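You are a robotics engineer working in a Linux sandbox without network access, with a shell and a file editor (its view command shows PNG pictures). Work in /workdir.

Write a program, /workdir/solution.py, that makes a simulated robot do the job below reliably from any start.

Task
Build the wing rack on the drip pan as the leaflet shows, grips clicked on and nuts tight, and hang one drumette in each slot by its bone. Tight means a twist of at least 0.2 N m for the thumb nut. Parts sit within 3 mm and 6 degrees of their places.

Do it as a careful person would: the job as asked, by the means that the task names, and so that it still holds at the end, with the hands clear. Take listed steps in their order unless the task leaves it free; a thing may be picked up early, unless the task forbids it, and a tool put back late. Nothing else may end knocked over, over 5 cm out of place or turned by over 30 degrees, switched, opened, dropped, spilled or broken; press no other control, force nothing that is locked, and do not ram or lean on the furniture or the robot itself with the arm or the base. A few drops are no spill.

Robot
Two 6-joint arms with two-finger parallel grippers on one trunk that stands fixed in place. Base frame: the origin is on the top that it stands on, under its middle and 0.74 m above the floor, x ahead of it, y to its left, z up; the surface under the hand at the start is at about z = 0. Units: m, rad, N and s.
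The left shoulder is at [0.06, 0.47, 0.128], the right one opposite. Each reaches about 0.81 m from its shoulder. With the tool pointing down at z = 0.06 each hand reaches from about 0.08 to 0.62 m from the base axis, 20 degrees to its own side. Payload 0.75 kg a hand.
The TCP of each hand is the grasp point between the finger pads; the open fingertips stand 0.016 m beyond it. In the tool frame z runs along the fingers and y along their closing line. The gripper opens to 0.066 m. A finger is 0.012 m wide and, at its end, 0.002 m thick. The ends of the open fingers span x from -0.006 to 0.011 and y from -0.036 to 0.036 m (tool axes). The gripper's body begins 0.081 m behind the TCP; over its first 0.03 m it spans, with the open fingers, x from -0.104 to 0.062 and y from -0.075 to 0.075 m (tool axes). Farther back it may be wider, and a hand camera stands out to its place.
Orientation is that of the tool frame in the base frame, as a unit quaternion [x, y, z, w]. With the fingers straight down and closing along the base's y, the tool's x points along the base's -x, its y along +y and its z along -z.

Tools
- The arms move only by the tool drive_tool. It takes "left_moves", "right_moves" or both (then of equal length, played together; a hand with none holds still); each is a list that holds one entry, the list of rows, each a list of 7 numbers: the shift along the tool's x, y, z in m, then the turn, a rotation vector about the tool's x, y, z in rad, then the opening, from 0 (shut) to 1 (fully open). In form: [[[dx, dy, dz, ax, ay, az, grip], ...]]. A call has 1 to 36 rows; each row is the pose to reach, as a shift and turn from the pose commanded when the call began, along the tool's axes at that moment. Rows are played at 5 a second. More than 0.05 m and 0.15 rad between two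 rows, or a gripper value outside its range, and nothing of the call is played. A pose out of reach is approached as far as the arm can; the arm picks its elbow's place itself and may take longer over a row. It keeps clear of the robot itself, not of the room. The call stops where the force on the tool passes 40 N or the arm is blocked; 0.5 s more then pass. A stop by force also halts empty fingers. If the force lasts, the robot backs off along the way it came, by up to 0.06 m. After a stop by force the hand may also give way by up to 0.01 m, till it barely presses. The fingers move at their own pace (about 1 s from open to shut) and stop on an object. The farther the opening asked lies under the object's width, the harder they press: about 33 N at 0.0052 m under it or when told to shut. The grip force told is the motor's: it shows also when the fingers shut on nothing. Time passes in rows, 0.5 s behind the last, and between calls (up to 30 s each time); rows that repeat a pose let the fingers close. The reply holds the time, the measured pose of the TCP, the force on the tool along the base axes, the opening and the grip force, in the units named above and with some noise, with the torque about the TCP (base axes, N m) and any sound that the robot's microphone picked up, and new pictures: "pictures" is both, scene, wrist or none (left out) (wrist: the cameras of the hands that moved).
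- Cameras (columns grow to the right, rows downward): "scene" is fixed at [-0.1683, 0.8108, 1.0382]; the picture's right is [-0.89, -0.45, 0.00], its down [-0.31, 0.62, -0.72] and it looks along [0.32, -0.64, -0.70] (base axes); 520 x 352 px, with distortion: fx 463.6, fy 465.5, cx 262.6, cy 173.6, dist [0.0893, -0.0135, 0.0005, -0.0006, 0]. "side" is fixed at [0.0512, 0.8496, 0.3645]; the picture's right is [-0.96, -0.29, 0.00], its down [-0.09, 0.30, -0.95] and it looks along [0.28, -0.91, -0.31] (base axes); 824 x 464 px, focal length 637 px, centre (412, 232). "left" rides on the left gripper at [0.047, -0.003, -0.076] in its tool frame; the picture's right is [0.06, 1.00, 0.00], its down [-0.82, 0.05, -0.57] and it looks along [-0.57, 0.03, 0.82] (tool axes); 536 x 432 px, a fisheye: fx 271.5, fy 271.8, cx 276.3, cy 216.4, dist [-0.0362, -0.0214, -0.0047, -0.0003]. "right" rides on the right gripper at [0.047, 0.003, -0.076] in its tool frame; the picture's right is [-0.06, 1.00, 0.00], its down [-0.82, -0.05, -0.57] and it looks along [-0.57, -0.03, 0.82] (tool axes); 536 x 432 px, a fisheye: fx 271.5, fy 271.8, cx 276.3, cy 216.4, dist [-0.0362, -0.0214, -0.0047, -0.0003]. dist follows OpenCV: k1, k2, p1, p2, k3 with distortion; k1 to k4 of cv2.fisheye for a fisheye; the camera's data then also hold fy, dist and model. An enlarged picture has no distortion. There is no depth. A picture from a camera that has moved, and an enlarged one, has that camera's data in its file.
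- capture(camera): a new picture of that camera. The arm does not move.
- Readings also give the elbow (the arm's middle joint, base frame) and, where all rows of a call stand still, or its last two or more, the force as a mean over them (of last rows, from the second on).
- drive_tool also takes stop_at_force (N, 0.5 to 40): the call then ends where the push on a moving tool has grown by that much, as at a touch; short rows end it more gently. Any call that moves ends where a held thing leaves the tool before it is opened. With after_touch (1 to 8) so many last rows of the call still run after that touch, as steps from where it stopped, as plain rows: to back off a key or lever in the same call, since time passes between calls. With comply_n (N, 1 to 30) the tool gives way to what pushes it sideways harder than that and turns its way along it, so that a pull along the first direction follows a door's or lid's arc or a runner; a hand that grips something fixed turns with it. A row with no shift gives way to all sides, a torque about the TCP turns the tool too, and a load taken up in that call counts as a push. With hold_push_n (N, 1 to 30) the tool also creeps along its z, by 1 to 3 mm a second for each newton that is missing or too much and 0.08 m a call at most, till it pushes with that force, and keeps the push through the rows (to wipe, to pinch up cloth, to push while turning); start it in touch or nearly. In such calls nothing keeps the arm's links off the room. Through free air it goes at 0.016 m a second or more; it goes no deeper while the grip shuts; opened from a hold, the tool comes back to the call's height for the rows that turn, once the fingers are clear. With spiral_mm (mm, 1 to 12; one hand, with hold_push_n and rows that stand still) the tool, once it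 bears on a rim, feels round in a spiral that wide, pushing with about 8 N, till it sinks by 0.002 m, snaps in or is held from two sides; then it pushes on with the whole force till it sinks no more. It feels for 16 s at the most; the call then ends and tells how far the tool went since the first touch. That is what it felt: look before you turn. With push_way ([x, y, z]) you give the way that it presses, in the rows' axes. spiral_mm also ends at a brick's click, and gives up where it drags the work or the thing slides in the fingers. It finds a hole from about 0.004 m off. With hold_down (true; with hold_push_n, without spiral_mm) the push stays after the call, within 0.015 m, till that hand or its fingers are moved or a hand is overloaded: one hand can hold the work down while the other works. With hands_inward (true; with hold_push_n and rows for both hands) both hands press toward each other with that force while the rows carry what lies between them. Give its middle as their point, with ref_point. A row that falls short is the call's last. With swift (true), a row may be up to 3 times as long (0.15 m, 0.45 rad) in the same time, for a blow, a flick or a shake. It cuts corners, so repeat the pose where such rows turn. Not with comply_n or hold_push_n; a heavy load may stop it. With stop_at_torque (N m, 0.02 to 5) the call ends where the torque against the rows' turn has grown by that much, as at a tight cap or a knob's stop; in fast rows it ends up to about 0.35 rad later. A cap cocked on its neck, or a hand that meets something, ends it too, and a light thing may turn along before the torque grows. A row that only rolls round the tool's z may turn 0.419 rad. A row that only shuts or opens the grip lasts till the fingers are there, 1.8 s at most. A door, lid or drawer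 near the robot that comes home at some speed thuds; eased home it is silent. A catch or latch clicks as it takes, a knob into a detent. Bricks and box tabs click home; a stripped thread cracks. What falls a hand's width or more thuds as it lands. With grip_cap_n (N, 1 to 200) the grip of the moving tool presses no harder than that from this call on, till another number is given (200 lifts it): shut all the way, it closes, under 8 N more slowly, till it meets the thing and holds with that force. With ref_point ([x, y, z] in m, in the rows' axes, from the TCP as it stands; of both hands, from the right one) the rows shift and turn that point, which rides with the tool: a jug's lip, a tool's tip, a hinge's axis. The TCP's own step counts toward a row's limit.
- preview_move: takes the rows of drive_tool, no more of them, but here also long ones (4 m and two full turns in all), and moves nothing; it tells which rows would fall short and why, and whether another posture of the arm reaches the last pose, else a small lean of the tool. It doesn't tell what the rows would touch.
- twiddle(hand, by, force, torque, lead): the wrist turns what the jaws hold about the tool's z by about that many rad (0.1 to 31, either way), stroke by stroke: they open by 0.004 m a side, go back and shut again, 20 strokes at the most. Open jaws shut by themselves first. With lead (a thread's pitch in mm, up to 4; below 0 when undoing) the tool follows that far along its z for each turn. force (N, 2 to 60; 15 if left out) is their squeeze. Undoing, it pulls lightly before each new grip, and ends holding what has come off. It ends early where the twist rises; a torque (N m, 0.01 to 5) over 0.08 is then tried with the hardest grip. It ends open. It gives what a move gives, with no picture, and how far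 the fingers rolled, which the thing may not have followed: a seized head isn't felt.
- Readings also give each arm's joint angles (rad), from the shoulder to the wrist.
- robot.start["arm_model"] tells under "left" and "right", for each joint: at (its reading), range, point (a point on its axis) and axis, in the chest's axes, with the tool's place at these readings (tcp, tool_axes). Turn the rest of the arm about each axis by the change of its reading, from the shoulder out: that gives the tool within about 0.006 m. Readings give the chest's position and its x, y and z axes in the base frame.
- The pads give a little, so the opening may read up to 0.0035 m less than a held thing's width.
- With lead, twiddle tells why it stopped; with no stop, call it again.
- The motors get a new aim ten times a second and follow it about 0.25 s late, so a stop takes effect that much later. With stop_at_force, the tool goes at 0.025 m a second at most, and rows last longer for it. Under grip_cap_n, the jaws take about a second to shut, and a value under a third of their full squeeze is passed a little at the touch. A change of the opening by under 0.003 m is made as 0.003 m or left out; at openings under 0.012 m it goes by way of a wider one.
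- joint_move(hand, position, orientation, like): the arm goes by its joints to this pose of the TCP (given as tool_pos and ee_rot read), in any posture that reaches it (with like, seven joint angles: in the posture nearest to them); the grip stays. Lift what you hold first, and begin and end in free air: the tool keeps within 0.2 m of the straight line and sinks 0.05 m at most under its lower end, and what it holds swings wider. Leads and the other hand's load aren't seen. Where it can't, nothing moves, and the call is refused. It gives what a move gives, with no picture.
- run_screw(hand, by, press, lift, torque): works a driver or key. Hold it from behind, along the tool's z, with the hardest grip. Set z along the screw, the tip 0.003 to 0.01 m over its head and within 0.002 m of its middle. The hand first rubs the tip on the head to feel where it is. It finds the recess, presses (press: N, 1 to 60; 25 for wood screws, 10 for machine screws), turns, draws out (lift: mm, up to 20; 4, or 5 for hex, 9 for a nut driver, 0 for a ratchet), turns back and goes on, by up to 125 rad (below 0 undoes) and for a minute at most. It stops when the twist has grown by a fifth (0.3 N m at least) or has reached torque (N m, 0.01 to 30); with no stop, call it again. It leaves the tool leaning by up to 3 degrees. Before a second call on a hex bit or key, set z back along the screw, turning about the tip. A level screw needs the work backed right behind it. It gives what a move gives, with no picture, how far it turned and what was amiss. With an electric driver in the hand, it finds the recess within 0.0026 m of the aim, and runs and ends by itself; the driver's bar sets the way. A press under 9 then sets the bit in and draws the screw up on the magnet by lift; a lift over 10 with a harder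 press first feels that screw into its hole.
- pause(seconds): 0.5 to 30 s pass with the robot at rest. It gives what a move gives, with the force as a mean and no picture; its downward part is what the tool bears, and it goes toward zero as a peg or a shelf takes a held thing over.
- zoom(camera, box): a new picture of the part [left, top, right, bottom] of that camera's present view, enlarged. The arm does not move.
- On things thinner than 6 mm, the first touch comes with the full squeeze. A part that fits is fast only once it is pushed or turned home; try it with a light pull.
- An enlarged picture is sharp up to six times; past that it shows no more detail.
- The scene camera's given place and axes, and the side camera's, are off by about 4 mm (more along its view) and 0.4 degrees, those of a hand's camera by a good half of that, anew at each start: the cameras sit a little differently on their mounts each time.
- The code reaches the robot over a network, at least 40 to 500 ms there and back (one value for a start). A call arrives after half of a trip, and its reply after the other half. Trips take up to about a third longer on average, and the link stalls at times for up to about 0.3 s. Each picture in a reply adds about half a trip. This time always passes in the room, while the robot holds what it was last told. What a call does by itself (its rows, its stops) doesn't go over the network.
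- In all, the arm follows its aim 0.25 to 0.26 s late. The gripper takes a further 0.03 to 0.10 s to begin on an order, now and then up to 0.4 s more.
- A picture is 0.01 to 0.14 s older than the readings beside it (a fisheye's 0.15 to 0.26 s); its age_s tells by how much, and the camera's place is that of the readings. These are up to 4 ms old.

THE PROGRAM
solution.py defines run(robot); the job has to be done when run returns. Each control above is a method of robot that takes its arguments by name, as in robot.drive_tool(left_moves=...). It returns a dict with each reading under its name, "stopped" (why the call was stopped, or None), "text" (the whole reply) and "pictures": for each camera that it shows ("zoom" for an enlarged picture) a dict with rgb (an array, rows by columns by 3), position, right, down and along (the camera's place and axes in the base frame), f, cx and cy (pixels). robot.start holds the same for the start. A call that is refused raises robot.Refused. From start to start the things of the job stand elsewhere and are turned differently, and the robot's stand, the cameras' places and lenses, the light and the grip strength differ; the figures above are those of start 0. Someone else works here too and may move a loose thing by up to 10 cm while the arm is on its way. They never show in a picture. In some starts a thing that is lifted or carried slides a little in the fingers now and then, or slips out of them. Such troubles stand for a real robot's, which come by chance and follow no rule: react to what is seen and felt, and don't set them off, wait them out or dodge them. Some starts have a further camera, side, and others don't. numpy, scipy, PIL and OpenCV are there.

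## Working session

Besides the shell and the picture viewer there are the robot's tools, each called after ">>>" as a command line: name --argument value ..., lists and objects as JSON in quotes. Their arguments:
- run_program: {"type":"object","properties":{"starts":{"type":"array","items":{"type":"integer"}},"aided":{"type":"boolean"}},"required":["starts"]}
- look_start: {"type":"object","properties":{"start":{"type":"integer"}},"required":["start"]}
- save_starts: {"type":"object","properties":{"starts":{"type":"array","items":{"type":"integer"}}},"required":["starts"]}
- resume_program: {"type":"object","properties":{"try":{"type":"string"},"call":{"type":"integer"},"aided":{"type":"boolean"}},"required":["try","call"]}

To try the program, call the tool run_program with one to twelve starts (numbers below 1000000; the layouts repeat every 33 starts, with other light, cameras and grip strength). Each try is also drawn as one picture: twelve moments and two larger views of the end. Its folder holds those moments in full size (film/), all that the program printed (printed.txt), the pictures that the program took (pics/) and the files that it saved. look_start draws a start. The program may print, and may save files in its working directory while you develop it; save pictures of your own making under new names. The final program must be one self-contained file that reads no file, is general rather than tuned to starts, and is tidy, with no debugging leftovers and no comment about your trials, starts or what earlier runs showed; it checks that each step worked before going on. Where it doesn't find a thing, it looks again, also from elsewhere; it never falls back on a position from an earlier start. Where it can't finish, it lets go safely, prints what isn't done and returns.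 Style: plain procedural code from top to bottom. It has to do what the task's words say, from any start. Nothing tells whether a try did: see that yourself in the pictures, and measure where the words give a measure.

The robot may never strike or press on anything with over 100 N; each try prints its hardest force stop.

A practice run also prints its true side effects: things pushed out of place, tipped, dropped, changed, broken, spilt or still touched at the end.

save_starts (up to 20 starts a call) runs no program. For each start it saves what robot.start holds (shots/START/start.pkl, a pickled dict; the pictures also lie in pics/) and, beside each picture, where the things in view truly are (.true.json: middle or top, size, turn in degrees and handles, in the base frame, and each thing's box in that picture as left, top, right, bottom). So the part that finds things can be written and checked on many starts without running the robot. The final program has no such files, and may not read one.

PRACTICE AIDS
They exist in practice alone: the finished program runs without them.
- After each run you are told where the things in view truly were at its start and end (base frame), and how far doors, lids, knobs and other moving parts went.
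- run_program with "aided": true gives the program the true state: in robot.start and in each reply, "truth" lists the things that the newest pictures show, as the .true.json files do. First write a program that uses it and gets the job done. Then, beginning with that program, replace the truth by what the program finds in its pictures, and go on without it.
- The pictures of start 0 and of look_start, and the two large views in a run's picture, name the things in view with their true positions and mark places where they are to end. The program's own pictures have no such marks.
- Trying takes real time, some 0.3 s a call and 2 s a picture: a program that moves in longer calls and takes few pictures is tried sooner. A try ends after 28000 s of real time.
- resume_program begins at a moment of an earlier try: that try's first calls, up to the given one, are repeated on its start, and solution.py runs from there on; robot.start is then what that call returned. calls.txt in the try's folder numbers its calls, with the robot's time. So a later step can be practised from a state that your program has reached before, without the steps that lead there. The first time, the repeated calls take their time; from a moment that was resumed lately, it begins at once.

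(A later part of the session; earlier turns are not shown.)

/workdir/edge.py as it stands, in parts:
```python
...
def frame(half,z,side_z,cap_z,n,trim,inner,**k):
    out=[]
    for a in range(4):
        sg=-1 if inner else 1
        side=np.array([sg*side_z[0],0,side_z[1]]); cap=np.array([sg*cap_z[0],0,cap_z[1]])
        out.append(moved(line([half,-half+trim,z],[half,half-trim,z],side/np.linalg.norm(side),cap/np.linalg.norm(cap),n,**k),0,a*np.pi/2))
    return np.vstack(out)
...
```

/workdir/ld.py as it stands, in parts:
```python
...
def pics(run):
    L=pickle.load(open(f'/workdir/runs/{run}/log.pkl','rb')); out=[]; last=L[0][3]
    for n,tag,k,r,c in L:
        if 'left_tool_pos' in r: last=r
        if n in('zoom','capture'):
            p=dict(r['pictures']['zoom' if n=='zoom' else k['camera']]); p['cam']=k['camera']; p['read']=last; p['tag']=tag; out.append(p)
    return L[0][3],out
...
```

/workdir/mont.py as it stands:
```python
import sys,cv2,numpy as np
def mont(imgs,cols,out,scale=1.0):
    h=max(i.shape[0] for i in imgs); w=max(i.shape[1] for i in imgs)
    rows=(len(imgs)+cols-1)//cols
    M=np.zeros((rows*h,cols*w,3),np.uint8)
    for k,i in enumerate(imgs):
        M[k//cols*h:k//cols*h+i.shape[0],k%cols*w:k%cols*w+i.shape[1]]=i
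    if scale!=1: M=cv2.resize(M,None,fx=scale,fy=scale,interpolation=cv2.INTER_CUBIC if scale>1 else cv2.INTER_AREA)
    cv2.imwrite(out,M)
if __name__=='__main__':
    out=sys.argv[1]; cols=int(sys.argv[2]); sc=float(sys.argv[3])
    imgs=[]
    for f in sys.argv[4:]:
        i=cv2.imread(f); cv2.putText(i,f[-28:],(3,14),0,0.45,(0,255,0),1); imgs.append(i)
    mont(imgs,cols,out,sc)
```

```bash
mkdir -p /workdir/src && cd /workdir/src && cat > 10_base.py <<'E'
import cv2
import numpy as np
from scipy.spatial import ConvexHull
from scipy.spatial.transform import Rotation

MM = 0.001
DEG = np.pi / 180
UP = np.array([0.0, 0.0, 1.0])
HANDS = ("left", "right")
RANDOM = np.random.default_rng(0)

LINK = {}     # the robot and its latest readings
ARM = {}      # per hand: joint model, calibration, what it was told last
BELIEF = {}   # all estimated poses and offsets, with their joint covariance


# ---------------------------------------------------------------- geometry

def unit(v):
    v = np.asarray(v, float)
    return v / (np.linalg.norm(v, axis=-1, keepdims=True) + 1e-12)


def norm(v):
    return float(np.linalg.norm(v))


def skew(v):
    return np.array([[0, -v[2], v[1]], [v[2], 0, -v[0]], [-v[1], v[0], 0.0]])


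def turn(vector):
    return cv2.Rodrigues(np.asarray(vector, float))[0]


def turn_vector(rot):
    return Rotation.from_matrix(rot).as_rotvec()


def spin(angle):
    return turn([0, 0, angle])


def wrap(angle, period=2 * np.pi):
    return (angle + period / 2) % period - period / 2


def bearing(v):
    return float(np.arctan2(v[1], v[0]))


def flat(v):
    return np.array([v[0], v[1], 0.0])


def turn_onto(a, b):
    """The rotation vector of the shortest turn from direction a to direction b."""
    axis = np.cross(a, b)
    return unit(axis) * np.arctan2(norm(axis), np.dot(a, b))


def orthonormal(rot):
    u, _, vt = np.linalg.svd(rot)
    return u @ vt


def compose(a, b):
    return a[0] + a[1] @ b[0], a[1] @ b[1]


def inverse(a):
    return -a[1].T @ a[0], a[1].T


def pointing_down(yaw, pitch=0.0):
    """Tool axes. At yaw 0 the camera side faces -x; a positive pitch swings the fingers away from it."""
    return spin(yaw) @ np.diag([-1.0, 1.0, -1.0]) @ turn([0, -pitch, 0])


def yaw_and_lean(rot):
    lean = turn_onto(-UP, rot[:, 2])
    return bearing(-(turn(-lean) @ rot)[:, 0]), lean


# ---------------------------------------------------------------- kinematics

JOINTS = [0, 1, 3, 4, 5, 6]
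WRIST_TO_TCP = 0.2
WRIST_REACH = 0.595


def forward(hand, q):
    """Tool position and axes, and each joint's axis and a point on it."""
    model = ARM[hand]["model"]
    rot, shift, axes, points = np.eye(3), np.zeros(3), [], []
    for axis, point, change in zip(model["axis"], model["point"], q - model["at"]):
        axes.append(rot @ axis)
        points.append(rot @ point + shift)
        step = turn(axis * change)
        shift = shift + rot @ (point - step @ point)
        rot = rot @ step
    return rot @ model["tcp"] + shift, rot @ model["rot"], np.array(axes), np.array(points)


def jacobian(axes, points, about):
    return np.vstack([np.cross(axes, about - points).T, axes.T])


def solve_joints(hand, pose, q):
    for _ in range(40):
        pos, rot, axes, points = forward(hand, q)
        error = np.r_[pose[0] - pos, turn_vector(pose[1] @ rot.T)]
        if np.abs(error).max() < 2e-6:
            break
        jac = jacobian(axes, points, pos)
        step = np.linalg.solve(jac.T @ jac + 1e-6 * np.eye(6), jac.T @ error)
        q = q + step * min(1.0, 0.3 / (np.abs(step).max() + 1e-12))
    return q


def read_pose(hand):
    reading = LINK["reading"]
    return np.array(reading[hand + "_tool_pos"]), Rotation.from_quat(reading[hand + "_ee_rot"]).as_matrix()


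def read_joints(hand):
    return solve_joints(hand, read_pose(hand), np.array(LINK["reading"][hand + "_joint angles"])[JOINTS])


def opening(hand):
    return LINK["reading"][hand + "_grip_width"]


def tool_pose(hand):
    """Where the tool truly is, by the readings and the calibration."""
    return forward(hand, read_joints(hand) + ARM[hand]["offsets"]["value"])[:2]


def shoulder(hand):
    return ARM[hand]["model"]["point"][1]


def spare_reach(hand, pose):
    return WRIST_REACH - norm(pose[0] - WRIST_TO_TCP * pose[1][:, 2] - shoulder(hand))


def roll_of(hand, pose):
    """About how far the wrist has to roll for this pose."""
    wrist = pose[0] - WRIST_TO_TCP * pose[1][:, 2] - shoulder(hand)
    return wrap(yaw_and_lean(pose[1])[0] - bearing(wrist))


# ---------------------------------------------------------------- cameras

def camera_pose(picture):
    axes = np.column_stack([picture["right"], picture["down"], picture["along"]])
    return np.array(picture["position"], float), orthonormal(axes)


def to_pixels(lens, points):
    """Points in the camera's axes to pixels."""
    x, y, z = points[..., 0], points[..., 1], points[..., 2]
    if lens.get("model") == "fisheye":
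        radius = np.hypot(x, y) + 1e-9
        angle = np.minimum(np.arctan2(radius, z), 1.35)
        k, square = lens["dist"], angle * angle
        scale = angle * (1 + square * (k[0] + square * (k[1] + square * (k[2] + square * k[3])))) / radius
    else:
        scale = 1 / np.maximum(z, 1e-4)
    return np.stack([lens["f"] * x * scale + lens["cx"], lens.get("fy", lens["f"]) * y * scale + lens["cy"]], -1)


def to_rays(lens, pixels):
    pixels = np.asarray(pixels, float)
    a = (pixels[..., 0] - lens["cx"]) / lens["f"]
    b = (pixels[..., 1] - lens["cy"]) / lens.get("fy", lens["f"])
    if lens.get("model") != "fisheye":
        return unit(np.stack([a, b, np.ones_like(a)], -1))
    bent, k = np.hypot(a, b) + 1e-9, lens["dist"]
    angle = bent
    for _ in range(10):
        square = np.minimum(angle, 1.35) ** 2
        angle = bent / (1 + square * (k[0] + square * (k[1] + square * (k[2] + square * k[3]))))
    return np.stack([a / bent * np.sin(angle), b / bent * np.sin(angle), np.cos(angle)], -1)


# ---------------------------------------------------------------- what is believed

def new_estimate(sigma, **fields):
    size, count = len(BELIEF["cov"]), len(sigma)
    BELIEF["cov"] = np.pad(BELIEF["cov"], (0, count))
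    estimate = dict(fields, index=np.arange(size, size + count))
    BELIEF["estimates"].append(estimate)
    forget(estimate, sigma)
    return estimate


def forget(estimate, sigma):
    """Cut an estimate loose from all others and give it this uncertainty."""
    index, cov = estimate["index"], BELIEF["cov"]
    cov[index, :] = cov[:, index] = 0
    cov[index, index] = np.square(sigma)


def loosen(estimate, sigma):
    index = estimate["index"]
    BELIEF["cov"][index, index] += np.square(sigma)


def doubt(estimate):
    return np.sqrt(np.diag(BELIEF["cov"])[estimate["index"]])


def nudged(value, step):
    if isinstance(value, tuple):
        return value[0] + step[:3], turn(step[3:]) @ value[1]
    return value + step


def spread(xy, z=0.2, yaw=0.0, lean=0.1):
    """Standard deviations of a pose, given in mm and degrees."""
    x, y = np.broadcast_to(xy, 2)
    return np.array([x * MM, y * MM, z * MM, lean * DEG, lean * DEG, max(yaw, 0.01) * DEG])


def new_thing(name, shape):
    return new_estimate(spread(1), name=name, shape=shape, value=None, hand=None)


def set_thing(thing, pose, sigma, hand=None):
    """Say where a thing is: in the base frame or, with hand, in that tool's frame."""
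    thing["value"], thing["hand"] = (np.array(pose[0], float), pose[1]), hand
    forget(thing, sigma)


def pose_of(thing):
    return compose(tool_pose(thing["hand"]), thing["value"]) if thing["hand"] else thing["value"]


def spot_on(thing, x=0.0, y=0.0, z=0.0):
    pos, rot = pose_of(thing)
    return pos + rot @ [x, y, z]


def heading(thing):
    return bearing(pose_of(thing)[1][:, 0])


def set_up(robot):
    start = robot.start
    LINK.update(robot=robot, reading=start)
    BELIEF.update(cov=np.zeros((0, 0)), estimates=[])
    chest = np.array(start["chest position"])
    for hand in HANDS:
        given, picture = start["arm_model"][hand], start["pictures"][hand]
        model = dict(at=np.array(given["at"])[JOINTS], axis=unit(np.array(given["axis"])[JOINTS]),
                     point=np.array(given["point"])[JOINTS] + chest, tcp=np.array(given["tcp"]) + chest,
                     rot=orthonormal(np.array(given["tool_axes"]).T))
        mount = compose(inverse(read_pose(hand)), camera_pose(picture))
        ARM[hand] = dict(model=model, given_mount=mount, grip=1.0, bias=np.zeros(6), way=np.zeros(6),
                         lens={key: picture[key] for key in ("f", "fy", "cx", "cy", "dist", "model")},
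                         offsets=new_estimate([0.02, 0.015, 0.02, 0.035, 0.04, 0.035], value=np.zeros(6)),
                         mount=new_estimate(spread(2.5, 2.5, 0.3, 0.3), value=mount))
        ARM[hand]["fingers"] = new_thing("fingers", None)
        set_thing(ARM[hand]["fingers"], (np.zeros(3), np.eye(3)), spread(0.05, 0.05, 0.02, 0.02), hand)
E
cat > 30_vision.py <<'E'
# ---------------------------------------------------------------- fitting shapes to pictures

SHAKE = spread(0.3, 0.4, 0.08, 0.12)   # what the calibrated arm model misses from one pose to the next


def make_view(hand, picture):
    """A picture with what is needed to compare it with the beliefs."""
    arm = ARM[hand]
    joints = {h: read_joints(h) for h in HANDS}
    joints[hand] = solve_joints(hand, compose(camera_pose(picture), inverse(arm["given_mount"])), joints[hand])
    lens = {key: picture[key] for key in arm["lens"] if key in picture}
    image = cv2.GaussianBlur(picture["rgb"].astype(np.float32), (0, 0), 0.7)
    return dict(hand=hand, lens=lens, image=image, joints=joints, opening={h: opening(h) for h in HANDS})


def twists_of(pos, rot):
    """How small changes of a pose, given along the axes rot, move things in the base frame."""
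    return np.block([[rot, skew(pos) @ rot], [np.zeros((3, 3)), rot]])


def locate(estimate, view, hand):
    """An estimate's pose when the view was taken, and a list of (estimate, twists) that move it."""
    if not hand:
        return estimate["value"], [(estimate, twists_of(estimate["value"][0], np.eye(3)))]
    offsets = ARM[hand]["offsets"]
    pos, rot, axes, points = forward(hand, view["joints"][hand] + offsets["value"])
    moves = [(offsets, jacobian(axes, points, np.zeros(3)))]
    if hand == view["hand"] and "shake" in view:
        moves.append((view["shake"], twists_of(pos, np.eye(3))))
        pos, rot = nudged((pos, rot), view["shake"]["value"])
    pose = compose((pos, rot), estimate["value"])
    return pose, moves + [(estimate, twists_of(pose[0], rot))]


def eye(view):
    return locate(ARM[view["hand"]]["mount"], view, view["hand"])[0]


def project(view, points, camera=None):
    pos, rot = camera or eye(view)
    return to_pixels(view["lens"], (points - pos) @ rot)


def shape_in(view, thing):
    return thing["shape"] or fingers_shape(view["opening"][thing["hand"]])


def blockers(view):
    """The convex solids that may hide something in this view, as (thing, planes)."""
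    found = []
    for thing in BELIEF["estimates"]:
        if "shape" in thing and thing["value"] is not None:
            pos, rot = locate(thing, view, thing["hand"])[0]
            for planes in shape_in(view, thing)["solids"]:
                normals = planes[:, :3] @ rot.T
                found.append((thing, np.c_[normals, planes[:, 3] - normals @ pos]))
    return found


def hidden(points, camera, solids, owner=None):
    result = np.zeros(len(points), bool)
    ways = camera - points
    for thing, planes in solids:
        outside = points @ planes[:, :3].T + planes[:, 3] + (0.5 * MM if thing is owner else -0.7 * MM)
        rate = ways @ planes[:, :3].T
        at = -outside / np.where(np.abs(rate) < 1e-12, 1e-12, rate)
        enter = np.where(rate < 0, at, 0).max(1).clip(0, None)
        leave = np.where(rate >= 0, at, 1).min(1).clip(None, 1)
        result |= enter < leave
    return result


def in_picture(view, pixels, margin=4):
    height, width = view["image"].shape[:2]
    inside = ((pixels > margin) & (pixels < [width - 1 - margin, height - 1 - margin])).all(-1)
    if view["lens"].get("model") == "fisheye":
        inside &= np.hypot(pixels[..., 0] - view["lens"]["cx"], pixels[..., 1] - view["lens"]["cy"]) < 255
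    return inside


def expected_edges(view, thing, solids):
    """The edge points of a thing that should show: its own coordinates, pixels, normals and colour cues."""
    edges = shape_in(view, thing)["edges"]
    pos, rot = locate(thing, view, thing["hand"])[0]
    camera = eye(view)
    sight = unit((camera[0] - pos) @ rot - edges[:, POINT])
    side, cap = (sight * edges[:, SIDE]).sum(1), (sight * edges[:, CAP]).sum(1)
    outline = side * cap < 0
    shows = np.where(edges[:, KIND] == SMOOTH, outline, np.maximum(side, cap) > 0.05)
    if view["lens"]["f"] < 400:
        shows &= edges[:, FINE] == 0
    edges, outline = edges[shows], outline[shows]
    outward = unit(np.cross(edges[:, ALONG], sight[shows])) * np.sign(cap[shows])[:, None]
    own = edges[:, POINT] + edges[:, [RADIUS]] * outward
    points = own @ rot.T + pos
    pixels = project(view, points, camera)
    along = project(view, points + 1e-4 * edges[:, ALONG] @ rot.T, camera) - pixels
    normals = unit(along[:, ::-1] * [-1, 1])
    away = project(view, points + 1e-4 * outward @ rot.T, camera) - pixels
    normals *= np.sign((away * normals).sum(1))[:, None]
    keep = in_picture(view, pixels) & (np.abs((sight[shows] * edges[:, ALONG]).sum(1)) < 0.97)
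    keep[keep] = ~hidden(points[keep], camera[0], solids, thing)
    cues = edges[:, CUE] * (outline | (edges[:, KIND] == MARKED))[:, None]
    return own[keep], pixels[keep], normals[keep], cues[keep]


def sample(image, pixels):
    pixels = pixels.astype(np.float32)
    return cv2.remap(image, pixels[..., 0], pixels[..., 1], cv2.INTER_LINEAR, borderMode=cv2.BORDER_REPLICATE)


def edge_peaks(view, pixels, normals, cues, span):
    """Strength and exact place of the edges found along each normal, within span pixels."""
    steps = np.arange(-span - 2, span + 3)
    line = pixels[:, None] + steps[None, :, None] * normals[:, None]
    along = (normals[:, ::-1] * [-1, 1])[:, None]
    profile = sum(sample(view["image"], line + k * along) for k in (-2.6, -1.3, 0, 1.3, 2.6)) / 5
    window = np.ones((1, 9), np.uint8)
    level = cv2.dilate(profile, window) + cv2.erode(profile, window) + 24
    slope = (profile[:, 2:] - profile[:, :-2]) / level[:, 1:-1]
    score = np.where(cues.any(1)[:, None], (slope * cues[:, None]).sum(2), np.sqrt((slope ** 2).mean(2)))
    before, here, after = score[:, :-2], score[:, 1:-1], score[:, 2:]
    strength = np.where((here >= before) & (here > after) & (here > 0.012), here / (np.abs(here) + 0.04), 0)
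    return strength, steps[2:-2] + np.clip(0.5 * (before - after) / (before - 2 * here + after - 1e-9), -0.5, 0.5)


def best_shift(slopes, strength, centre, weight):
    """Annealed random search for the step, in standard deviations, that lays most points on edges."""
    count, size = strength.shape
    _, gains, ways = np.linalg.svd(slopes / np.sqrt(count), full_matrices=False)
    used = max(1, min(10, int((gains > 0.4).sum())))
    gains, ways = gains[:used], ways[:used]
    moves, centre = (ways @ slopes.T).astype(np.float32), ways @ centre
    tries = centre + RANDOM.standard_normal((2400, used))
    tries[0] = 0
    width = max(1.0, norm(gains) / 3)
    for width in list(np.geomspace(width, 0.9, int(np.log(width / 0.9) * 4) + 3)) + [0.9]:
        table = np.zeros(strength.shape, np.float32)
        for k in range(-int(2.5 * width), int(2.5 * width) + 1):
            table = np.maximum(table, np.roll(strength, k, 1) * np.float32(np.exp(-0.5 * (k / width) ** 2)))
        table[:, [0, -1]] = 0
        at = np.clip((tries.astype(np.float32) @ moves + size / 2).astype(np.int32), 0, size - 1)
        score = table.ravel()[at + np.arange(count) * size] @ weight - 0.5 * ((tries - centre) ** 2).sum(1)
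        best = tries[np.argsort(-score)[:70]]
        scatter = RANDOM.standard_normal((70 * 13, used)) / np.sqrt(4 + used * (gains / width) ** 2)
        tries = np.vstack([best, np.repeat(best, 13, 0) + scatter * RANDOM.uniform(0.3, 1.5, (70 * 13, 1))])
    return best[0] @ ways


def compare(views, things, solids, columns):
    """For each view and thing: the expected edges, and how far each moves with every estimated number."""
    found = []
    for view, blocking in zip(views, solids):
        camera, camera_moves = locate(ARM[view["hand"]]["mount"], view, view["hand"])
        for number, thing in enumerate(things):
            own, pixels, normals, cues = expected_edges(view, thing, blocking)
            if not len(own):
                continue
            (pos, rot), moves = locate(thing, view, thing["hand"])
            points = own @ rot.T + pos
            rate = np.stack([((project(view, points + 1e-5 * axis, camera) - pixels) * normals).sum(1) * 1e5
                             for axis in np.eye(3)], 1)
            twists = np.zeros((6, len(BELIEF["cov"])))
            for sign, movers in ((1, moves), (-1, camera_moves)):
                for estimate, twist in movers:
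                    twists[:, estimate["index"]] += sign * twist
            slopes = np.c_[rate, np.cross(points, rate)] @ twists[:, columns]
            found.append(dict(view=view, number=number, pixels=pixels, normals=normals, cues=cues, slopes=slopes))
    return found


def fit(views, things, need=None):
    """Fit things to views. Returns each one's share of edges found; the beliefs change only if all have their need."""
    kept = len(BELIEF["estimates"]), len(BELIEF["cov"])
    shakes = {}
    for view in views:
        key = view["hand"], tuple(view["joints"][view["hand"]].round(3))
        view["shake"] = shakes[key] = shakes.get(key) or new_estimate(SHAKE, value=np.zeros(6))
    hands = sorted({view["hand"] for view in views} | {thing["hand"] for thing in things if thing["hand"]})
    active = list(things) + list(shakes.values()) + [ARM[hand][part] for hand in hands for part in ("offsets", "mount")]
    columns = np.concatenate([estimate["index"] for estimate in active])
    before = [estimate["value"] for estimate in active]
    root = np.linalg.cholesky(BELIEF["cov"][np.ix_(columns, columns)])
    shift, information = np.zeros(len(columns)), np.eye(len(columns))
    shares, counts = np.zeros(len(things)), np.zeros(len(things))
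    for width in (None, None, 2.0, 1.3, 1.0):
        if width != 1.3:
            solids = [blockers(view) for view in views]
        found = compare(views, things, solids, columns)
        if not found:
            break
        slopes = np.vstack([item["slopes"] for item in found]) @ root
        number = np.concatenate([np.full(len(item["pixels"]), item["number"]) for item in found])
        reach = np.percentile(np.linalg.norm(slopes, axis=1), 80)
        span = 5 if width else int(np.clip(3 * reach, 6, 70))
        peaks = [edge_peaks(item["view"], item["pixels"], item["normals"], item["cues"], span) for item in found]
        strength, place = (np.vstack(part) for part in zip(*peaks))
        counts = np.bincount(number, minlength=len(things))
        if width is None:
            weight = np.minimum(0.4, 50 / counts[number]).astype(np.float32)
            shift = shift + best_shift(slopes, strength, -shift, weight)
        else:
            step, rows = np.zeros(len(columns)), np.arange(len(slopes))
            for _ in range(3):
                near = strength * np.exp(-0.5 * ((place - (slopes @ step)[:, None]) / width) ** 2)
                pick = near.argmax(1)
                weight = near[rows, pick] * np.minimum(2.0, 150 / counts[number])
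                information = np.eye(len(columns)) + slopes.T @ (slopes * weight[:, None])
                step = np.linalg.solve(information, slopes.T @ (weight * place[rows, pick]) - shift)
            shift = shift + step
            shares = np.bincount(number, near[rows, pick], len(things)) / np.maximum(counts, 25)
        steps = np.split(root @ shift, np.cumsum([len(estimate["index"]) for estimate in active]))
        for estimate, value, step in zip(active, before, steps):
            estimate["value"] = nudged(value, step)
    for estimate, value in zip(active, before):
        estimate["value"] = value
    if need is not None and (shares >= need).all():
        gain = np.linalg.solve(root, BELIEF["cov"][columns]).T
        for estimate in BELIEF["estimates"]:
            if estimate["value"] is not None:
                estimate["value"] = nudged(estimate["value"], gain[estimate["index"]] @ shift)
        BELIEF["cov"] = BELIEF["cov"] - gain @ (np.eye(len(columns)) - np.linalg.inv(information)) @ gain.T
    for view in views:
        del view["shake"]
    del BELIEF["estimates"][kept[0]:]
    BELIEF["cov"] = BELIEF["cov"][:kept[1], :kept[1]].copy()
    return shares
E
cat > 20_shapes.py <<'E'
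# ---------------------------------------------------------------- shapes of the parts
# A shape is a table of edge points and a list of convex solids. Sizes are written in mm.
# Each edge point lies between two faces, its side and its cap; its cue tells how the colour
# changes from the cap outward.

POINT, ALONG, SIDE, CAP, CUE = (slice(k, k + 3) for k in range(0, 15, 3))
RADIUS, KIND, FINE = 15, 16, 17
SHARP, SMOOTH, MARKED = 0, 1, 2   # cue only as an outline; shows only as an outline; cue from any side
ANY, DARKER, BRIGHTER = (0, 0, 0), (-0.4, -0.4, -0.2), (0.4, 0.4, 0.2)
WARMER, GREENER = (1.6, 0, -1.0), (0, 0.8, 0.2)


def edge_points(points, side, cap, cue=ANY, radius=0.0, kind=SHARP, fine=False):
    side, cap = (unit(np.broadcast_to(normal, np.shape(points))) for normal in (side, cap))
    rest = np.tile([*cue, radius * MM, kind, fine], (len(points), 1))
    return np.hstack([(points - radius * (side + cap)) * MM, unit(np.cross(cap, side)), side, cap, rest])


def line(a, b, side, cap, step, **style):
    a, b = np.array(a, float), np.array(b, float)
    count = max(1, round(norm(b - a) / step))
    return edge_points(a + (np.arange(count)[:, None] + 0.5) / count * (b - a), side, cap, **style)


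def outward_and_up(pair, outward):
    return pair[0] * outward + pair[1] * UP


def loop(corners, z, step, side=(1, 0), cap=(0, 1), closed=True, **style):
    """A level polygon, counterclockwise; side and cap are given as (outward, upward)."""
    corners = np.c_[corners, np.full(len(corners), z)]
    pairs = list(zip(corners, np.roll(corners, -1, 0)))[:None if closed else -1]
    return np.vstack([line(a, b, *(outward_and_up(face, unit(np.cross(b - a, UP))) for face in (side, cap)),
                           step, **style) for a, b in pairs])


def circle(r, z, count, side=(1, 0), cap=(0, 1), **style):
    angles = (np.arange(count) + 0.5) / count * 2 * np.pi
    outward = np.c_[np.cos(angles), np.sin(angles), np.zeros(count)]
    return edge_points(r * outward + z * UP, outward_and_up(side, outward), outward_and_up(cap, outward), **style)


def rectangle(x, y, corner=0.0):
    signs = ((1, -1), (1, 1), (-1, 1), (-1, -1))
    arcs = np.linspace(-np.pi / 2, 0, 5 if corner else 1)
    return [(sx * (x - corner) + corner * np.cos(a + k * np.pi / 2), sy * (y - corner) + corner * np.sin(a + k * np.pi / 2))
            for k, (sx, sy) in enumerate(signs) for a in arcs]


def prism(corners, *heights):
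    return np.array([(x, y, z) for x, y in corners for z in heights], float)


def lathe(profile, count=32):
    angles = np.arange(count) / count * 2 * np.pi
    return np.array([(r * np.cos(a), r * np.sin(a), z) for r, z in profile for a in angles])


def body_edges(points, step, sharp=True, **style):
    """The edges of the convex body round these points."""
    hull, rows = ConvexHull(points), []
    for face, others in enumerate(hull.neighbors):
        for other in others[others > face]:
            side, cap = hull.equations[face, :3], hull.equations[other, :3]
            if side @ cap < 0.99999:
                a, b = points[np.intersect1d(hull.simplices[face], hull.simplices[other])]
                rows.append(line(a, b, side, cap, step, kind=SHARP if sharp and side @ cap < 0.5 else SMOOTH, **style))
    return np.vstack(rows)


def shifted(edges, shift=(0, 0, 0), angle=0.0):
    edges = edges.copy()
    edges[:, :12] = (edges[:, :12].reshape(-1, 4, 3) @ spin(angle).T).reshape(-1, 12)
    edges[:, POINT] += np.array(shift) * MM
    return edges


def both_ends(edges):
    edges = np.vstack(edges)
    return np.vstack([edges, shifted(edges, angle=np.pi)])


def make_shape(edges, bodies=()):
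    solids = [np.unique(ConvexHull(np.array(body) * MM).equations.round(7), axis=0) for body in bodies]
    return dict(edges=np.vstack(edges), solids=solids)


SOCKET_X, SOCKET_TOP, RIB_Y, RIB_TOP, TAB_TOP, RING_TOP = 136.5, 38.0, 98.5, 26.0, 16.5, 12.0


def pan_shape():
    inward, slope_in = (-1, 0), (-1, 1)
    socket = np.vstack([loop(rectangle(12.4, 12.4), SOCKET_TOP, 3),
                        loop(rectangle(9.9, 9.9), SOCKET_TOP, 3, slope_in, fine=True),
                        loop(rectangle(8.3, 8.3), SOCKET_TOP - 2.4, 3, inward, slope_in, cue=DARKER, kind=MARKED, fine=True)])
    tab = loop([(35.9, 88), (35.9, 108.1), (-35.9, 108.1), (-35.9, 88)], TAB_TOP, 4, closed=False,
               cue=WARMER, radius=0.5, kind=SMOOTH)
    rib = np.vstack([loop(rectangle(24, 1), RIB_TOP, 4, (1, 1), fine=True),
                     loop(rectangle(24, 2), RIB_TOP - 1.5, 4, (1, 0), (1, 1), cue=DARKER, kind=MARKED, fine=True)])
    edges = [loop(rectangle(155, 85, 14), 19.1, 6, cue=WARMER, radius=1, kind=SMOOTH),
             both_ends([shifted(socket, (SOCKET_X, 0, 0)), tab, shifted(rib, (0, RIB_Y, 0))]),
             circle(28.1, RING_TOP, 40, cue=DARKER, kind=MARKED),
             circle(25, RING_TOP, 40, slope_in, fine=True),
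             circle(23.5, RING_TOP - 1.5, 40, inward, slope_in, cue=DARKER, kind=MARKED, fine=True)]
    bodies = [prism(rectangle(35.9, 108.1), TAB_TOP - 2, TAB_TOP)[k::1] for k in ()]
    return make_shape(edges, bodies)


FINGER = dict(ax=8.5, az=15.5, bx=-3.5, bz=16, gap=0.3, t=1.5, s1=0.2, s2=0.35, s3=-0.2)


def fingers_shape(width, g=FINGER):
    edges, bodies = [], []
    for s in (1, -1):
        y = width / MM / 2 + g["gap"]
        a, b, c = np.array([[g["ax"], s * y, g["az"]], [g["bx"], s * y, g["bz"]], [g["ax"], s * (y + g["t"]), g["az"]]])
        style = dict(cue=BRIGHTER, kind=MARKED)
        up_c, up_b = np.array([g["s1"], s * g["s2"], -1]), np.array([g["s3"], 0, -1])
        edges.append(line(a + 0.1 * (b - a), b - 0.1 * (b - a), np.cross([0, 1, 0], b - a), [0, -s, 0], 1, **style))
        edges.append(line(c + up_c, c + 25 * up_c, [0, s, g["s2"]], [1, 0, g["s1"]], 2, **style))
        edges.append(line(b + up_b, b + 15 * up_b, [-1, 0, -g["s3"]], [0, -s, 0], 1.5, **style))
    return make_shape(edges, bodies)
E
cd /workdir; cat > dv.py <<'E'
import pickle,glob,copy,time,sys
for f in sorted(glob.glob('/workdir/src/[0-8]*.py')): exec(compile(open(f).read(),f,'exec'))
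np.set_printoptions(precision=2,suppress=True,linewidth=200)
from mont import mont
class Fake: pass
def load_views(run):
    L=pickle.load(open(f'/workdir/runs/{run}/log.pkl','rb')); r=Fake(); r.start=L[0][3]
    if not ARM: set_up(r)
    out=[]; LINK['reading']=r.start
    for n,tag,k,r,c in L:
        if 'left_tool_pos' in r: LINK['reading']=r
        if n in('zoom','capture') and k['camera'] in HANDS: out.append(make_view(k['camera'],r['pictures']['zoom' if n=='zoom' else k['camera']]))
    return out
def draw(view,things,sc=1,text=''):
    I=cv2.resize(np.ascontiguousarray(view['image'][...,::-1]).clip(0,255).astype(np.uint8),None,fx=sc,fy=sc,interpolation=cv2.INTER_CUBIC); B=blockers(view)
    for t in things:
        if t['value'] is None: continue
        for u in expected_edges(view,t,B)[1]: cv2.circle(I,tuple(int(x) for x in ((u+.5)*sc-.5)*16),14,(0,255,0),-1,cv2.LINE_AA,4)
    cv2.putText(I,str(text),(3,16),0,0.5,(255,255,0),1); return I
E
cat > t8.py <<'E'
from dv import *
run=sys.argv[1]
V=load_views(run); pan=new_thing('pan',pan_shape()); set_thing(pan,([.373,-.04 if run[-1]=='0' else .06,0],np.eye(3)),spread(3,.2,1))
t0=time.time()
for h in('right','left'):
    for k,v in enumerate([v for v in V if v['hand']==h]):
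        s=fit([v],[pan],.4)
        if k in(0,1,2,3,5,8,15,35) or s<.45: print(h,k,s,ARM[h]['offsets']['value']*1000,doubt(ARM[h]['offsets'])*1000,(ARM[h]['mount']['value'][0]-ARM[h]['given_mount'][0])*1000,pan['value'][0]*1000)
print(time.time()-t0)
pickle.dump((ARM,BELIEF),open(f'cal_{run}.pkl','wb'))
E
python3 t8.py 007_start0; python3 t8.py 007_start4
```

```text
right 0 [0.59] [-12.11   0.73  -2.65   0.    36.08   5.68] [ 8.1   8.64 13.76  7.06 11.13 18.3 ] [ 0.2   0.67 -0.61] [372.09 -40.52  -0.  ]
right 1 [0.66] [-10.21   1.93  -4.98   0.55  39.47  14.99] [ 6.11  7.77 11.69  3.86  8.78 13.88] [-0.2  -0.08 -0.2 ] [371.06 -41.33  -0.  ]
right 2 [0.6] [-9.54  4.06 -8.95 -0.36 41.04 19.53] [5.48 6.57 7.71 2.57 5.65 7.11] [ 0.2  -0.07 -0.03] [371.32 -40.69  -0.01]
right 3 [0.41] [-9.89  1.87 -6.88  0.22 40.87 20.09] [5.42 5.08 6.65 2.34 5.39 6.23] [ 0.2  -0.02  0.42] [371.04 -40.95  -0.  ]
right 5 [0.58] [-9.18  3.02 -5.57 -0.81 38.49 19.29] [5.32 4.34 5.71 1.61 3.83 5.82] [ 0.09  0.09 -0.4 ] [371.18 -40.89  -0.01]
right 7 [0.41] [-9.1   2.22 -5.85 -1.4  40.35 18.89] [5.3  3.02 3.96 1.43 3.25 5.55] [ 0.12  0.09 -0.07] [370.92 -41.31  -0.01]
right 8 [0.58] [-8.28 -0.97 -1.95 -2.81 38.37 19.37] [5.28 2.37 2.97 1.26 2.33 5.45] [0.01 0.22 0.05] [370.73 -41.7   -0.02]
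right 9 [0.44] [-7.41 -2.1  -1.31 -4.41 37.69 19.89] [5.26 2.24 2.88 1.04 2.23 5.38] [-0.17  0.25  0.37] [370.88 -41.62  -0.02]
right 15 [0.35] [-7.4  -3.12 -0.15 -4.49 36.92 19.36] [5.24 1.76 2.31 0.87 1.72 5.29] [-0.21  0.35  0.47] [370.94 -41.61  -0.02]
right 35 [0.53] [-6.81 -3.73  0.82 -5.21 35.8  19.78] [5.22 1.27 1.58 0.65 1.25 5.23] [-0.08  0.49  0.53] [371.04 -41.55  -0.  ]
left 0 [0.53] [-1.59 -2.76 -0.62  9.86 27.68 29.27] [ 7.48  8.63 13.79  6.98 12.27 12.21] [ 0.28 -0.   -0.39] [371.56 -41.95  -0.  ]
left 1 [0.69] [-9.79 -7.51 -1.04 15.37 26.64 22.08] [ 3.9   7.06 12.27  2.66  8.91  9.07] [ 3.12  0.2  -1.05] [371.02 -41.62  -0.01]
left 2 [0.44] [-10.06  -4.72  -5.51  18.39  30.44  24.44] [3.23 6.27 8.81 1.95 6.48 8.47] [ 3.36  0.42 -0.58] [370.21 -41.06   0.01]
left 3 [0.46] [-8.98 -4.36 -8.59 19.43 34.11 28.07] [2.87 5.98 8.18 1.75 5.95 7.76] [ 3.59  0.06 -0.01] [369.39 -40.55   0.01]
left 5 [0.62] [-9.35 -6.37  0.47 20.15 26.12 27.99] [1.42 4.37 5.66 1.5  3.86 5.76] [ 3.29 -0.27 -1.18] [369.38 -40.75   0.01]
left 6 [0.34] [-9.35 -6.37  0.47 20.15 26.12 27.99] [1.42 4.37 5.66 1.5  3.86 5.76] [ 3.29 -0.27 -1.18] [369.38 -40.75   0.01]
left 8 [0.45] [ -8.42 -13.28   8.77  20.82  20.52  30.37] [1.15 2.93 4.01 1.24 2.92 5.48] [ 3.29  0.31 -0.56] [368.75 -40.47   0.  ]
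left 9 [0.34] [ -8.42 -13.28   8.77  20.82  20.52  30.37] [1.15 2.93 4.01 1.24 2.92 5.48] [ 3.29  0.31 -0.56] [368.75 -40.47   0.  ]
left 12 [0.31] [ -8.36 -12.25   8.09  20.87  21.17  30.48] [1.05 2.55 3.58 1.12 2.67 5.41] [ 3.11  0.24 -0.93] [368.63 -40.42   0.  ]
left 15 [0.44] [ -8.52 -11.1    7.22  20.92  21.64  30.2 ] [0.95 2.3  3.31 1.   2.46 5.37] [ 3.09  0.23 -1.22] [368.64 -40.47   0.01]
left 18 [0.36] [ -8.44 -11.19   7.98  21.17  21.04  30.37] [0.9  2.16 3.09 0.96 2.28 5.35] [ 3.09  0.15 -1.34] [368.51 -40.41   0.  ]
left 21 [0.26] [ -8.3  -11.56   9.29  21.25  20.    30.57] [0.84 2.07 2.9  0.91 2.11 5.31] [ 3.12  0.14 -1.53] [368.46 -40.41   0.02]
left 22 [0.38] [ -8.3  -11.56   9.29  21.25  20.    30.57] [0.84 2.07 2.9  0.91 2.11 5.31] [ 3.12  0.14 -1.53] [368.46 -40.41   0.02]
left 25 [0.39] [ -8.36 -11.07   9.26  21.35  19.81  30.39] [0.77 1.93 2.75 0.85 1.94 5.28] [ 3.07  0.21 -1.79] [368.47 -40.44   0.02]
left 27 [0.41] [ -8.26 -11.48  10.02  21.59  19.24  30.98] [0.74 1.83 2.62 0.82 1.88 5.26] [ 3.02  0.23 -1.87] [368.31 -40.44   0.02]
left 34 [0.44] [ -8.39 -10.64   9.69  21.71  19.18  30.84] [0.69 1.6  2.29 0.79 1.66 5.24] [ 2.87  0.14 -2.09] [368.33 -40.53   0.04]
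left 35 [0.53] [ -8.41 -10.5    9.49  21.85  19.28  30.79] [0.69 1.59 2.28 0.78 1.65 5.24] [ 2.88  0.14 -2.07] [368.31 -40.56   0.04]
3.28239369392395
right 0 [0.47] [ -0.93   0.83  -5.33 -10.21  20.71  14.66] [10.89 10.25 12.99 13.04 13.04 21.23] [-0.66  0.18 -0.27] [372.76  59.34  -0.  ]
right 1 [0.45] [  2.05   5.94  -7.46 -14.87  16.72  21.12] [ 6.65  7.91 12.41  4.98  9.84 12.75] [ 0.73  0.01 -1.27] [372.91  59.38  -0.01]
right 2 [0.4] [  2.2    6.56  -8.75 -12.46  15.71  20.77] [5.28 5.51 8.75 2.48 8.17 7.99] [ 1.43 -0.3  -0.49] [373.43  60.18  -0.  ]
right 3 [0.41] [  4.13   5.57  -4.41 -14.14  10.83  24.38] [5.14 4.99 7.17 2.21 5.71 7.54] [ 1.07  0.18 -1.32] [373.61  60.46  -0.01]
right 5 [0.54] [  2.85   1.87  -0.68 -12.72  10.    22.82] [4.79 3.83 4.56 1.29 2.97 6.25] [ 1.58 -0.04 -0.19] [373.18  59.96  -0.02]
right 6 [0.3] [  2.85   1.87  -0.68 -12.72  10.    22.82] [4.79 3.83 4.56 1.29 2.97 6.25] [ 1.58 -0.04 -0.19] [373.18  59.96  -0.02]
right 8 [0.46] [  2.6    0.69   1.15 -12.35   8.97  22.92] [4.7  2.73 3.66 1.13 2.6  5.73] [ 1.51  0.02 -0.06] [372.99  59.7   -0.02]
right 12 [0.41] [  2.2    1.54  -1.03 -11.94  10.51  22.73] [4.67 2.53 3.27 0.97 2.14 5.52] [ 1.67 -0.1  -0.02] [373.02  59.85  -0.03]
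right 15 [0.46] [  2.17  -0.24   0.72 -11.52  10.41  23.54] [4.64 1.99 2.76 0.87 1.98 5.37] [1.93 0.05 0.32] [372.7   59.42  -0.03]
right 21 [0.39] [  2.29  -0.46   0.91 -11.52  10.25  23.89] [4.62 1.81 2.47 0.79 1.75 5.32] [1.85 0.27 0.23] [372.75  59.5   -0.04]
right 24 [0.39] [  2.37  -0.53   0.9  -11.52  10.25  23.97] [4.62 1.78 2.43 0.78 1.73 5.32] [1.85 0.27 0.26] [372.77  59.53  -0.04]
right 30 [0.27] [  2.51  -0.54   1.01 -11.68  10.23  24.12] [4.61 1.64 2.18 0.74 1.57 5.29] [1.83 0.32 0.2 ] [372.77  59.55  -0.04]
right 33 [0.34] [  2.44  -0.59   0.72 -11.62  10.65  23.96] [4.61 1.62 2.08 0.72 1.49 5.29] [1.9  0.3  0.34] [372.74  59.49  -0.04]
right 34 [0.39] [  2.44  -0.59   0.72 -11.62  10.65  23.96] [4.61 1.62 2.08 0.72 1.49 5.29] [1.9  0.3  0.34] [372.74  59.49  -0.04]
right 35 [0.53] [  2.43  -0.65   0.73 -11.58  10.6   23.96] [4.61 1.61 2.08 0.72 1.48 5.28] [1.9  0.28 0.38] [372.74  59.49  -0.04]
left 0 [0.57] [-15.44  -0.06  -1.11  33.57   7.78  18.13] [ 7.15  8.27 12.95  6.54 11.14 11.03] [-0.34  0.06 -0.18] [372.59  59.61  -0.04]
left 1 [0.55] [-16.65  -0.33  -0.8   34.23   4.17  16.73] [ 5.54  7.04 11.15  4.59  9.62  9.54] [-0.    0.21 -0.16] [373.03  59.33  -0.04]
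left 2 [0.69] [-13.43  -4.57   3.6   33.54   2.56  21.4 ] [3.28 4.7  7.29 3.31 7.14 7.55] [-1.19  0.26  0.1 ] [372.6   59.58  -0.03]
left 3 [0.44] [-11.22  -4.1    3.06  30.53   2.61  24.19] [2.51 4.14 7.14 2.22 6.72 6.42] [-1.58  0.32  0.25] [372.65  59.54  -0.03]
left 5 [0.64] [-11.35  -5.9    1.35  30.91   5.44  24.33] [1.62 3.38 5.33 1.49 4.53 5.83] [-1.67  0.18  1.71] [372.57  59.63  -0.02]
left 8 [0.57] [-11.02  -6.49   2.81  31.07   4.73  25.15] [1.19 2.66 3.89 1.16 3.   5.5 ] [-1.59  0.1   1.56] [372.22  59.86  -0.02]
left 15 [0.63] [-11.67  -6.11   2.32  31.44   4.55  23.56] [1.03 2.08 3.27 0.96 2.59 5.37] [-1.73  0.26  1.41] [372.47  59.72  -0.01]
left 31 [0.44] [-12.07  -6.23   2.05  31.71   4.39  23.19] [0.78 1.29 1.82 0.72 1.44 5.24] [-1.67  0.15  1.68] [372.6   59.65  -0.04]
left 35 [0.43] [-11.91  -5.93   1.46  31.58   4.82  23.41] [0.76 1.25 1.7  0.69 1.32 5.23] [-1.67  0.09  1.72] [372.59  59.65  -0.04]
2.5372118949890137
```

```bash
cd /workdir; python3 mont.py v/a.png 2 1 runs/003_start0/z_board.png runs/003_start0/z_dr.png runs/003_start0/z_l5.png runs/003_start0/z_l6.png
```

```text
(no output)
```

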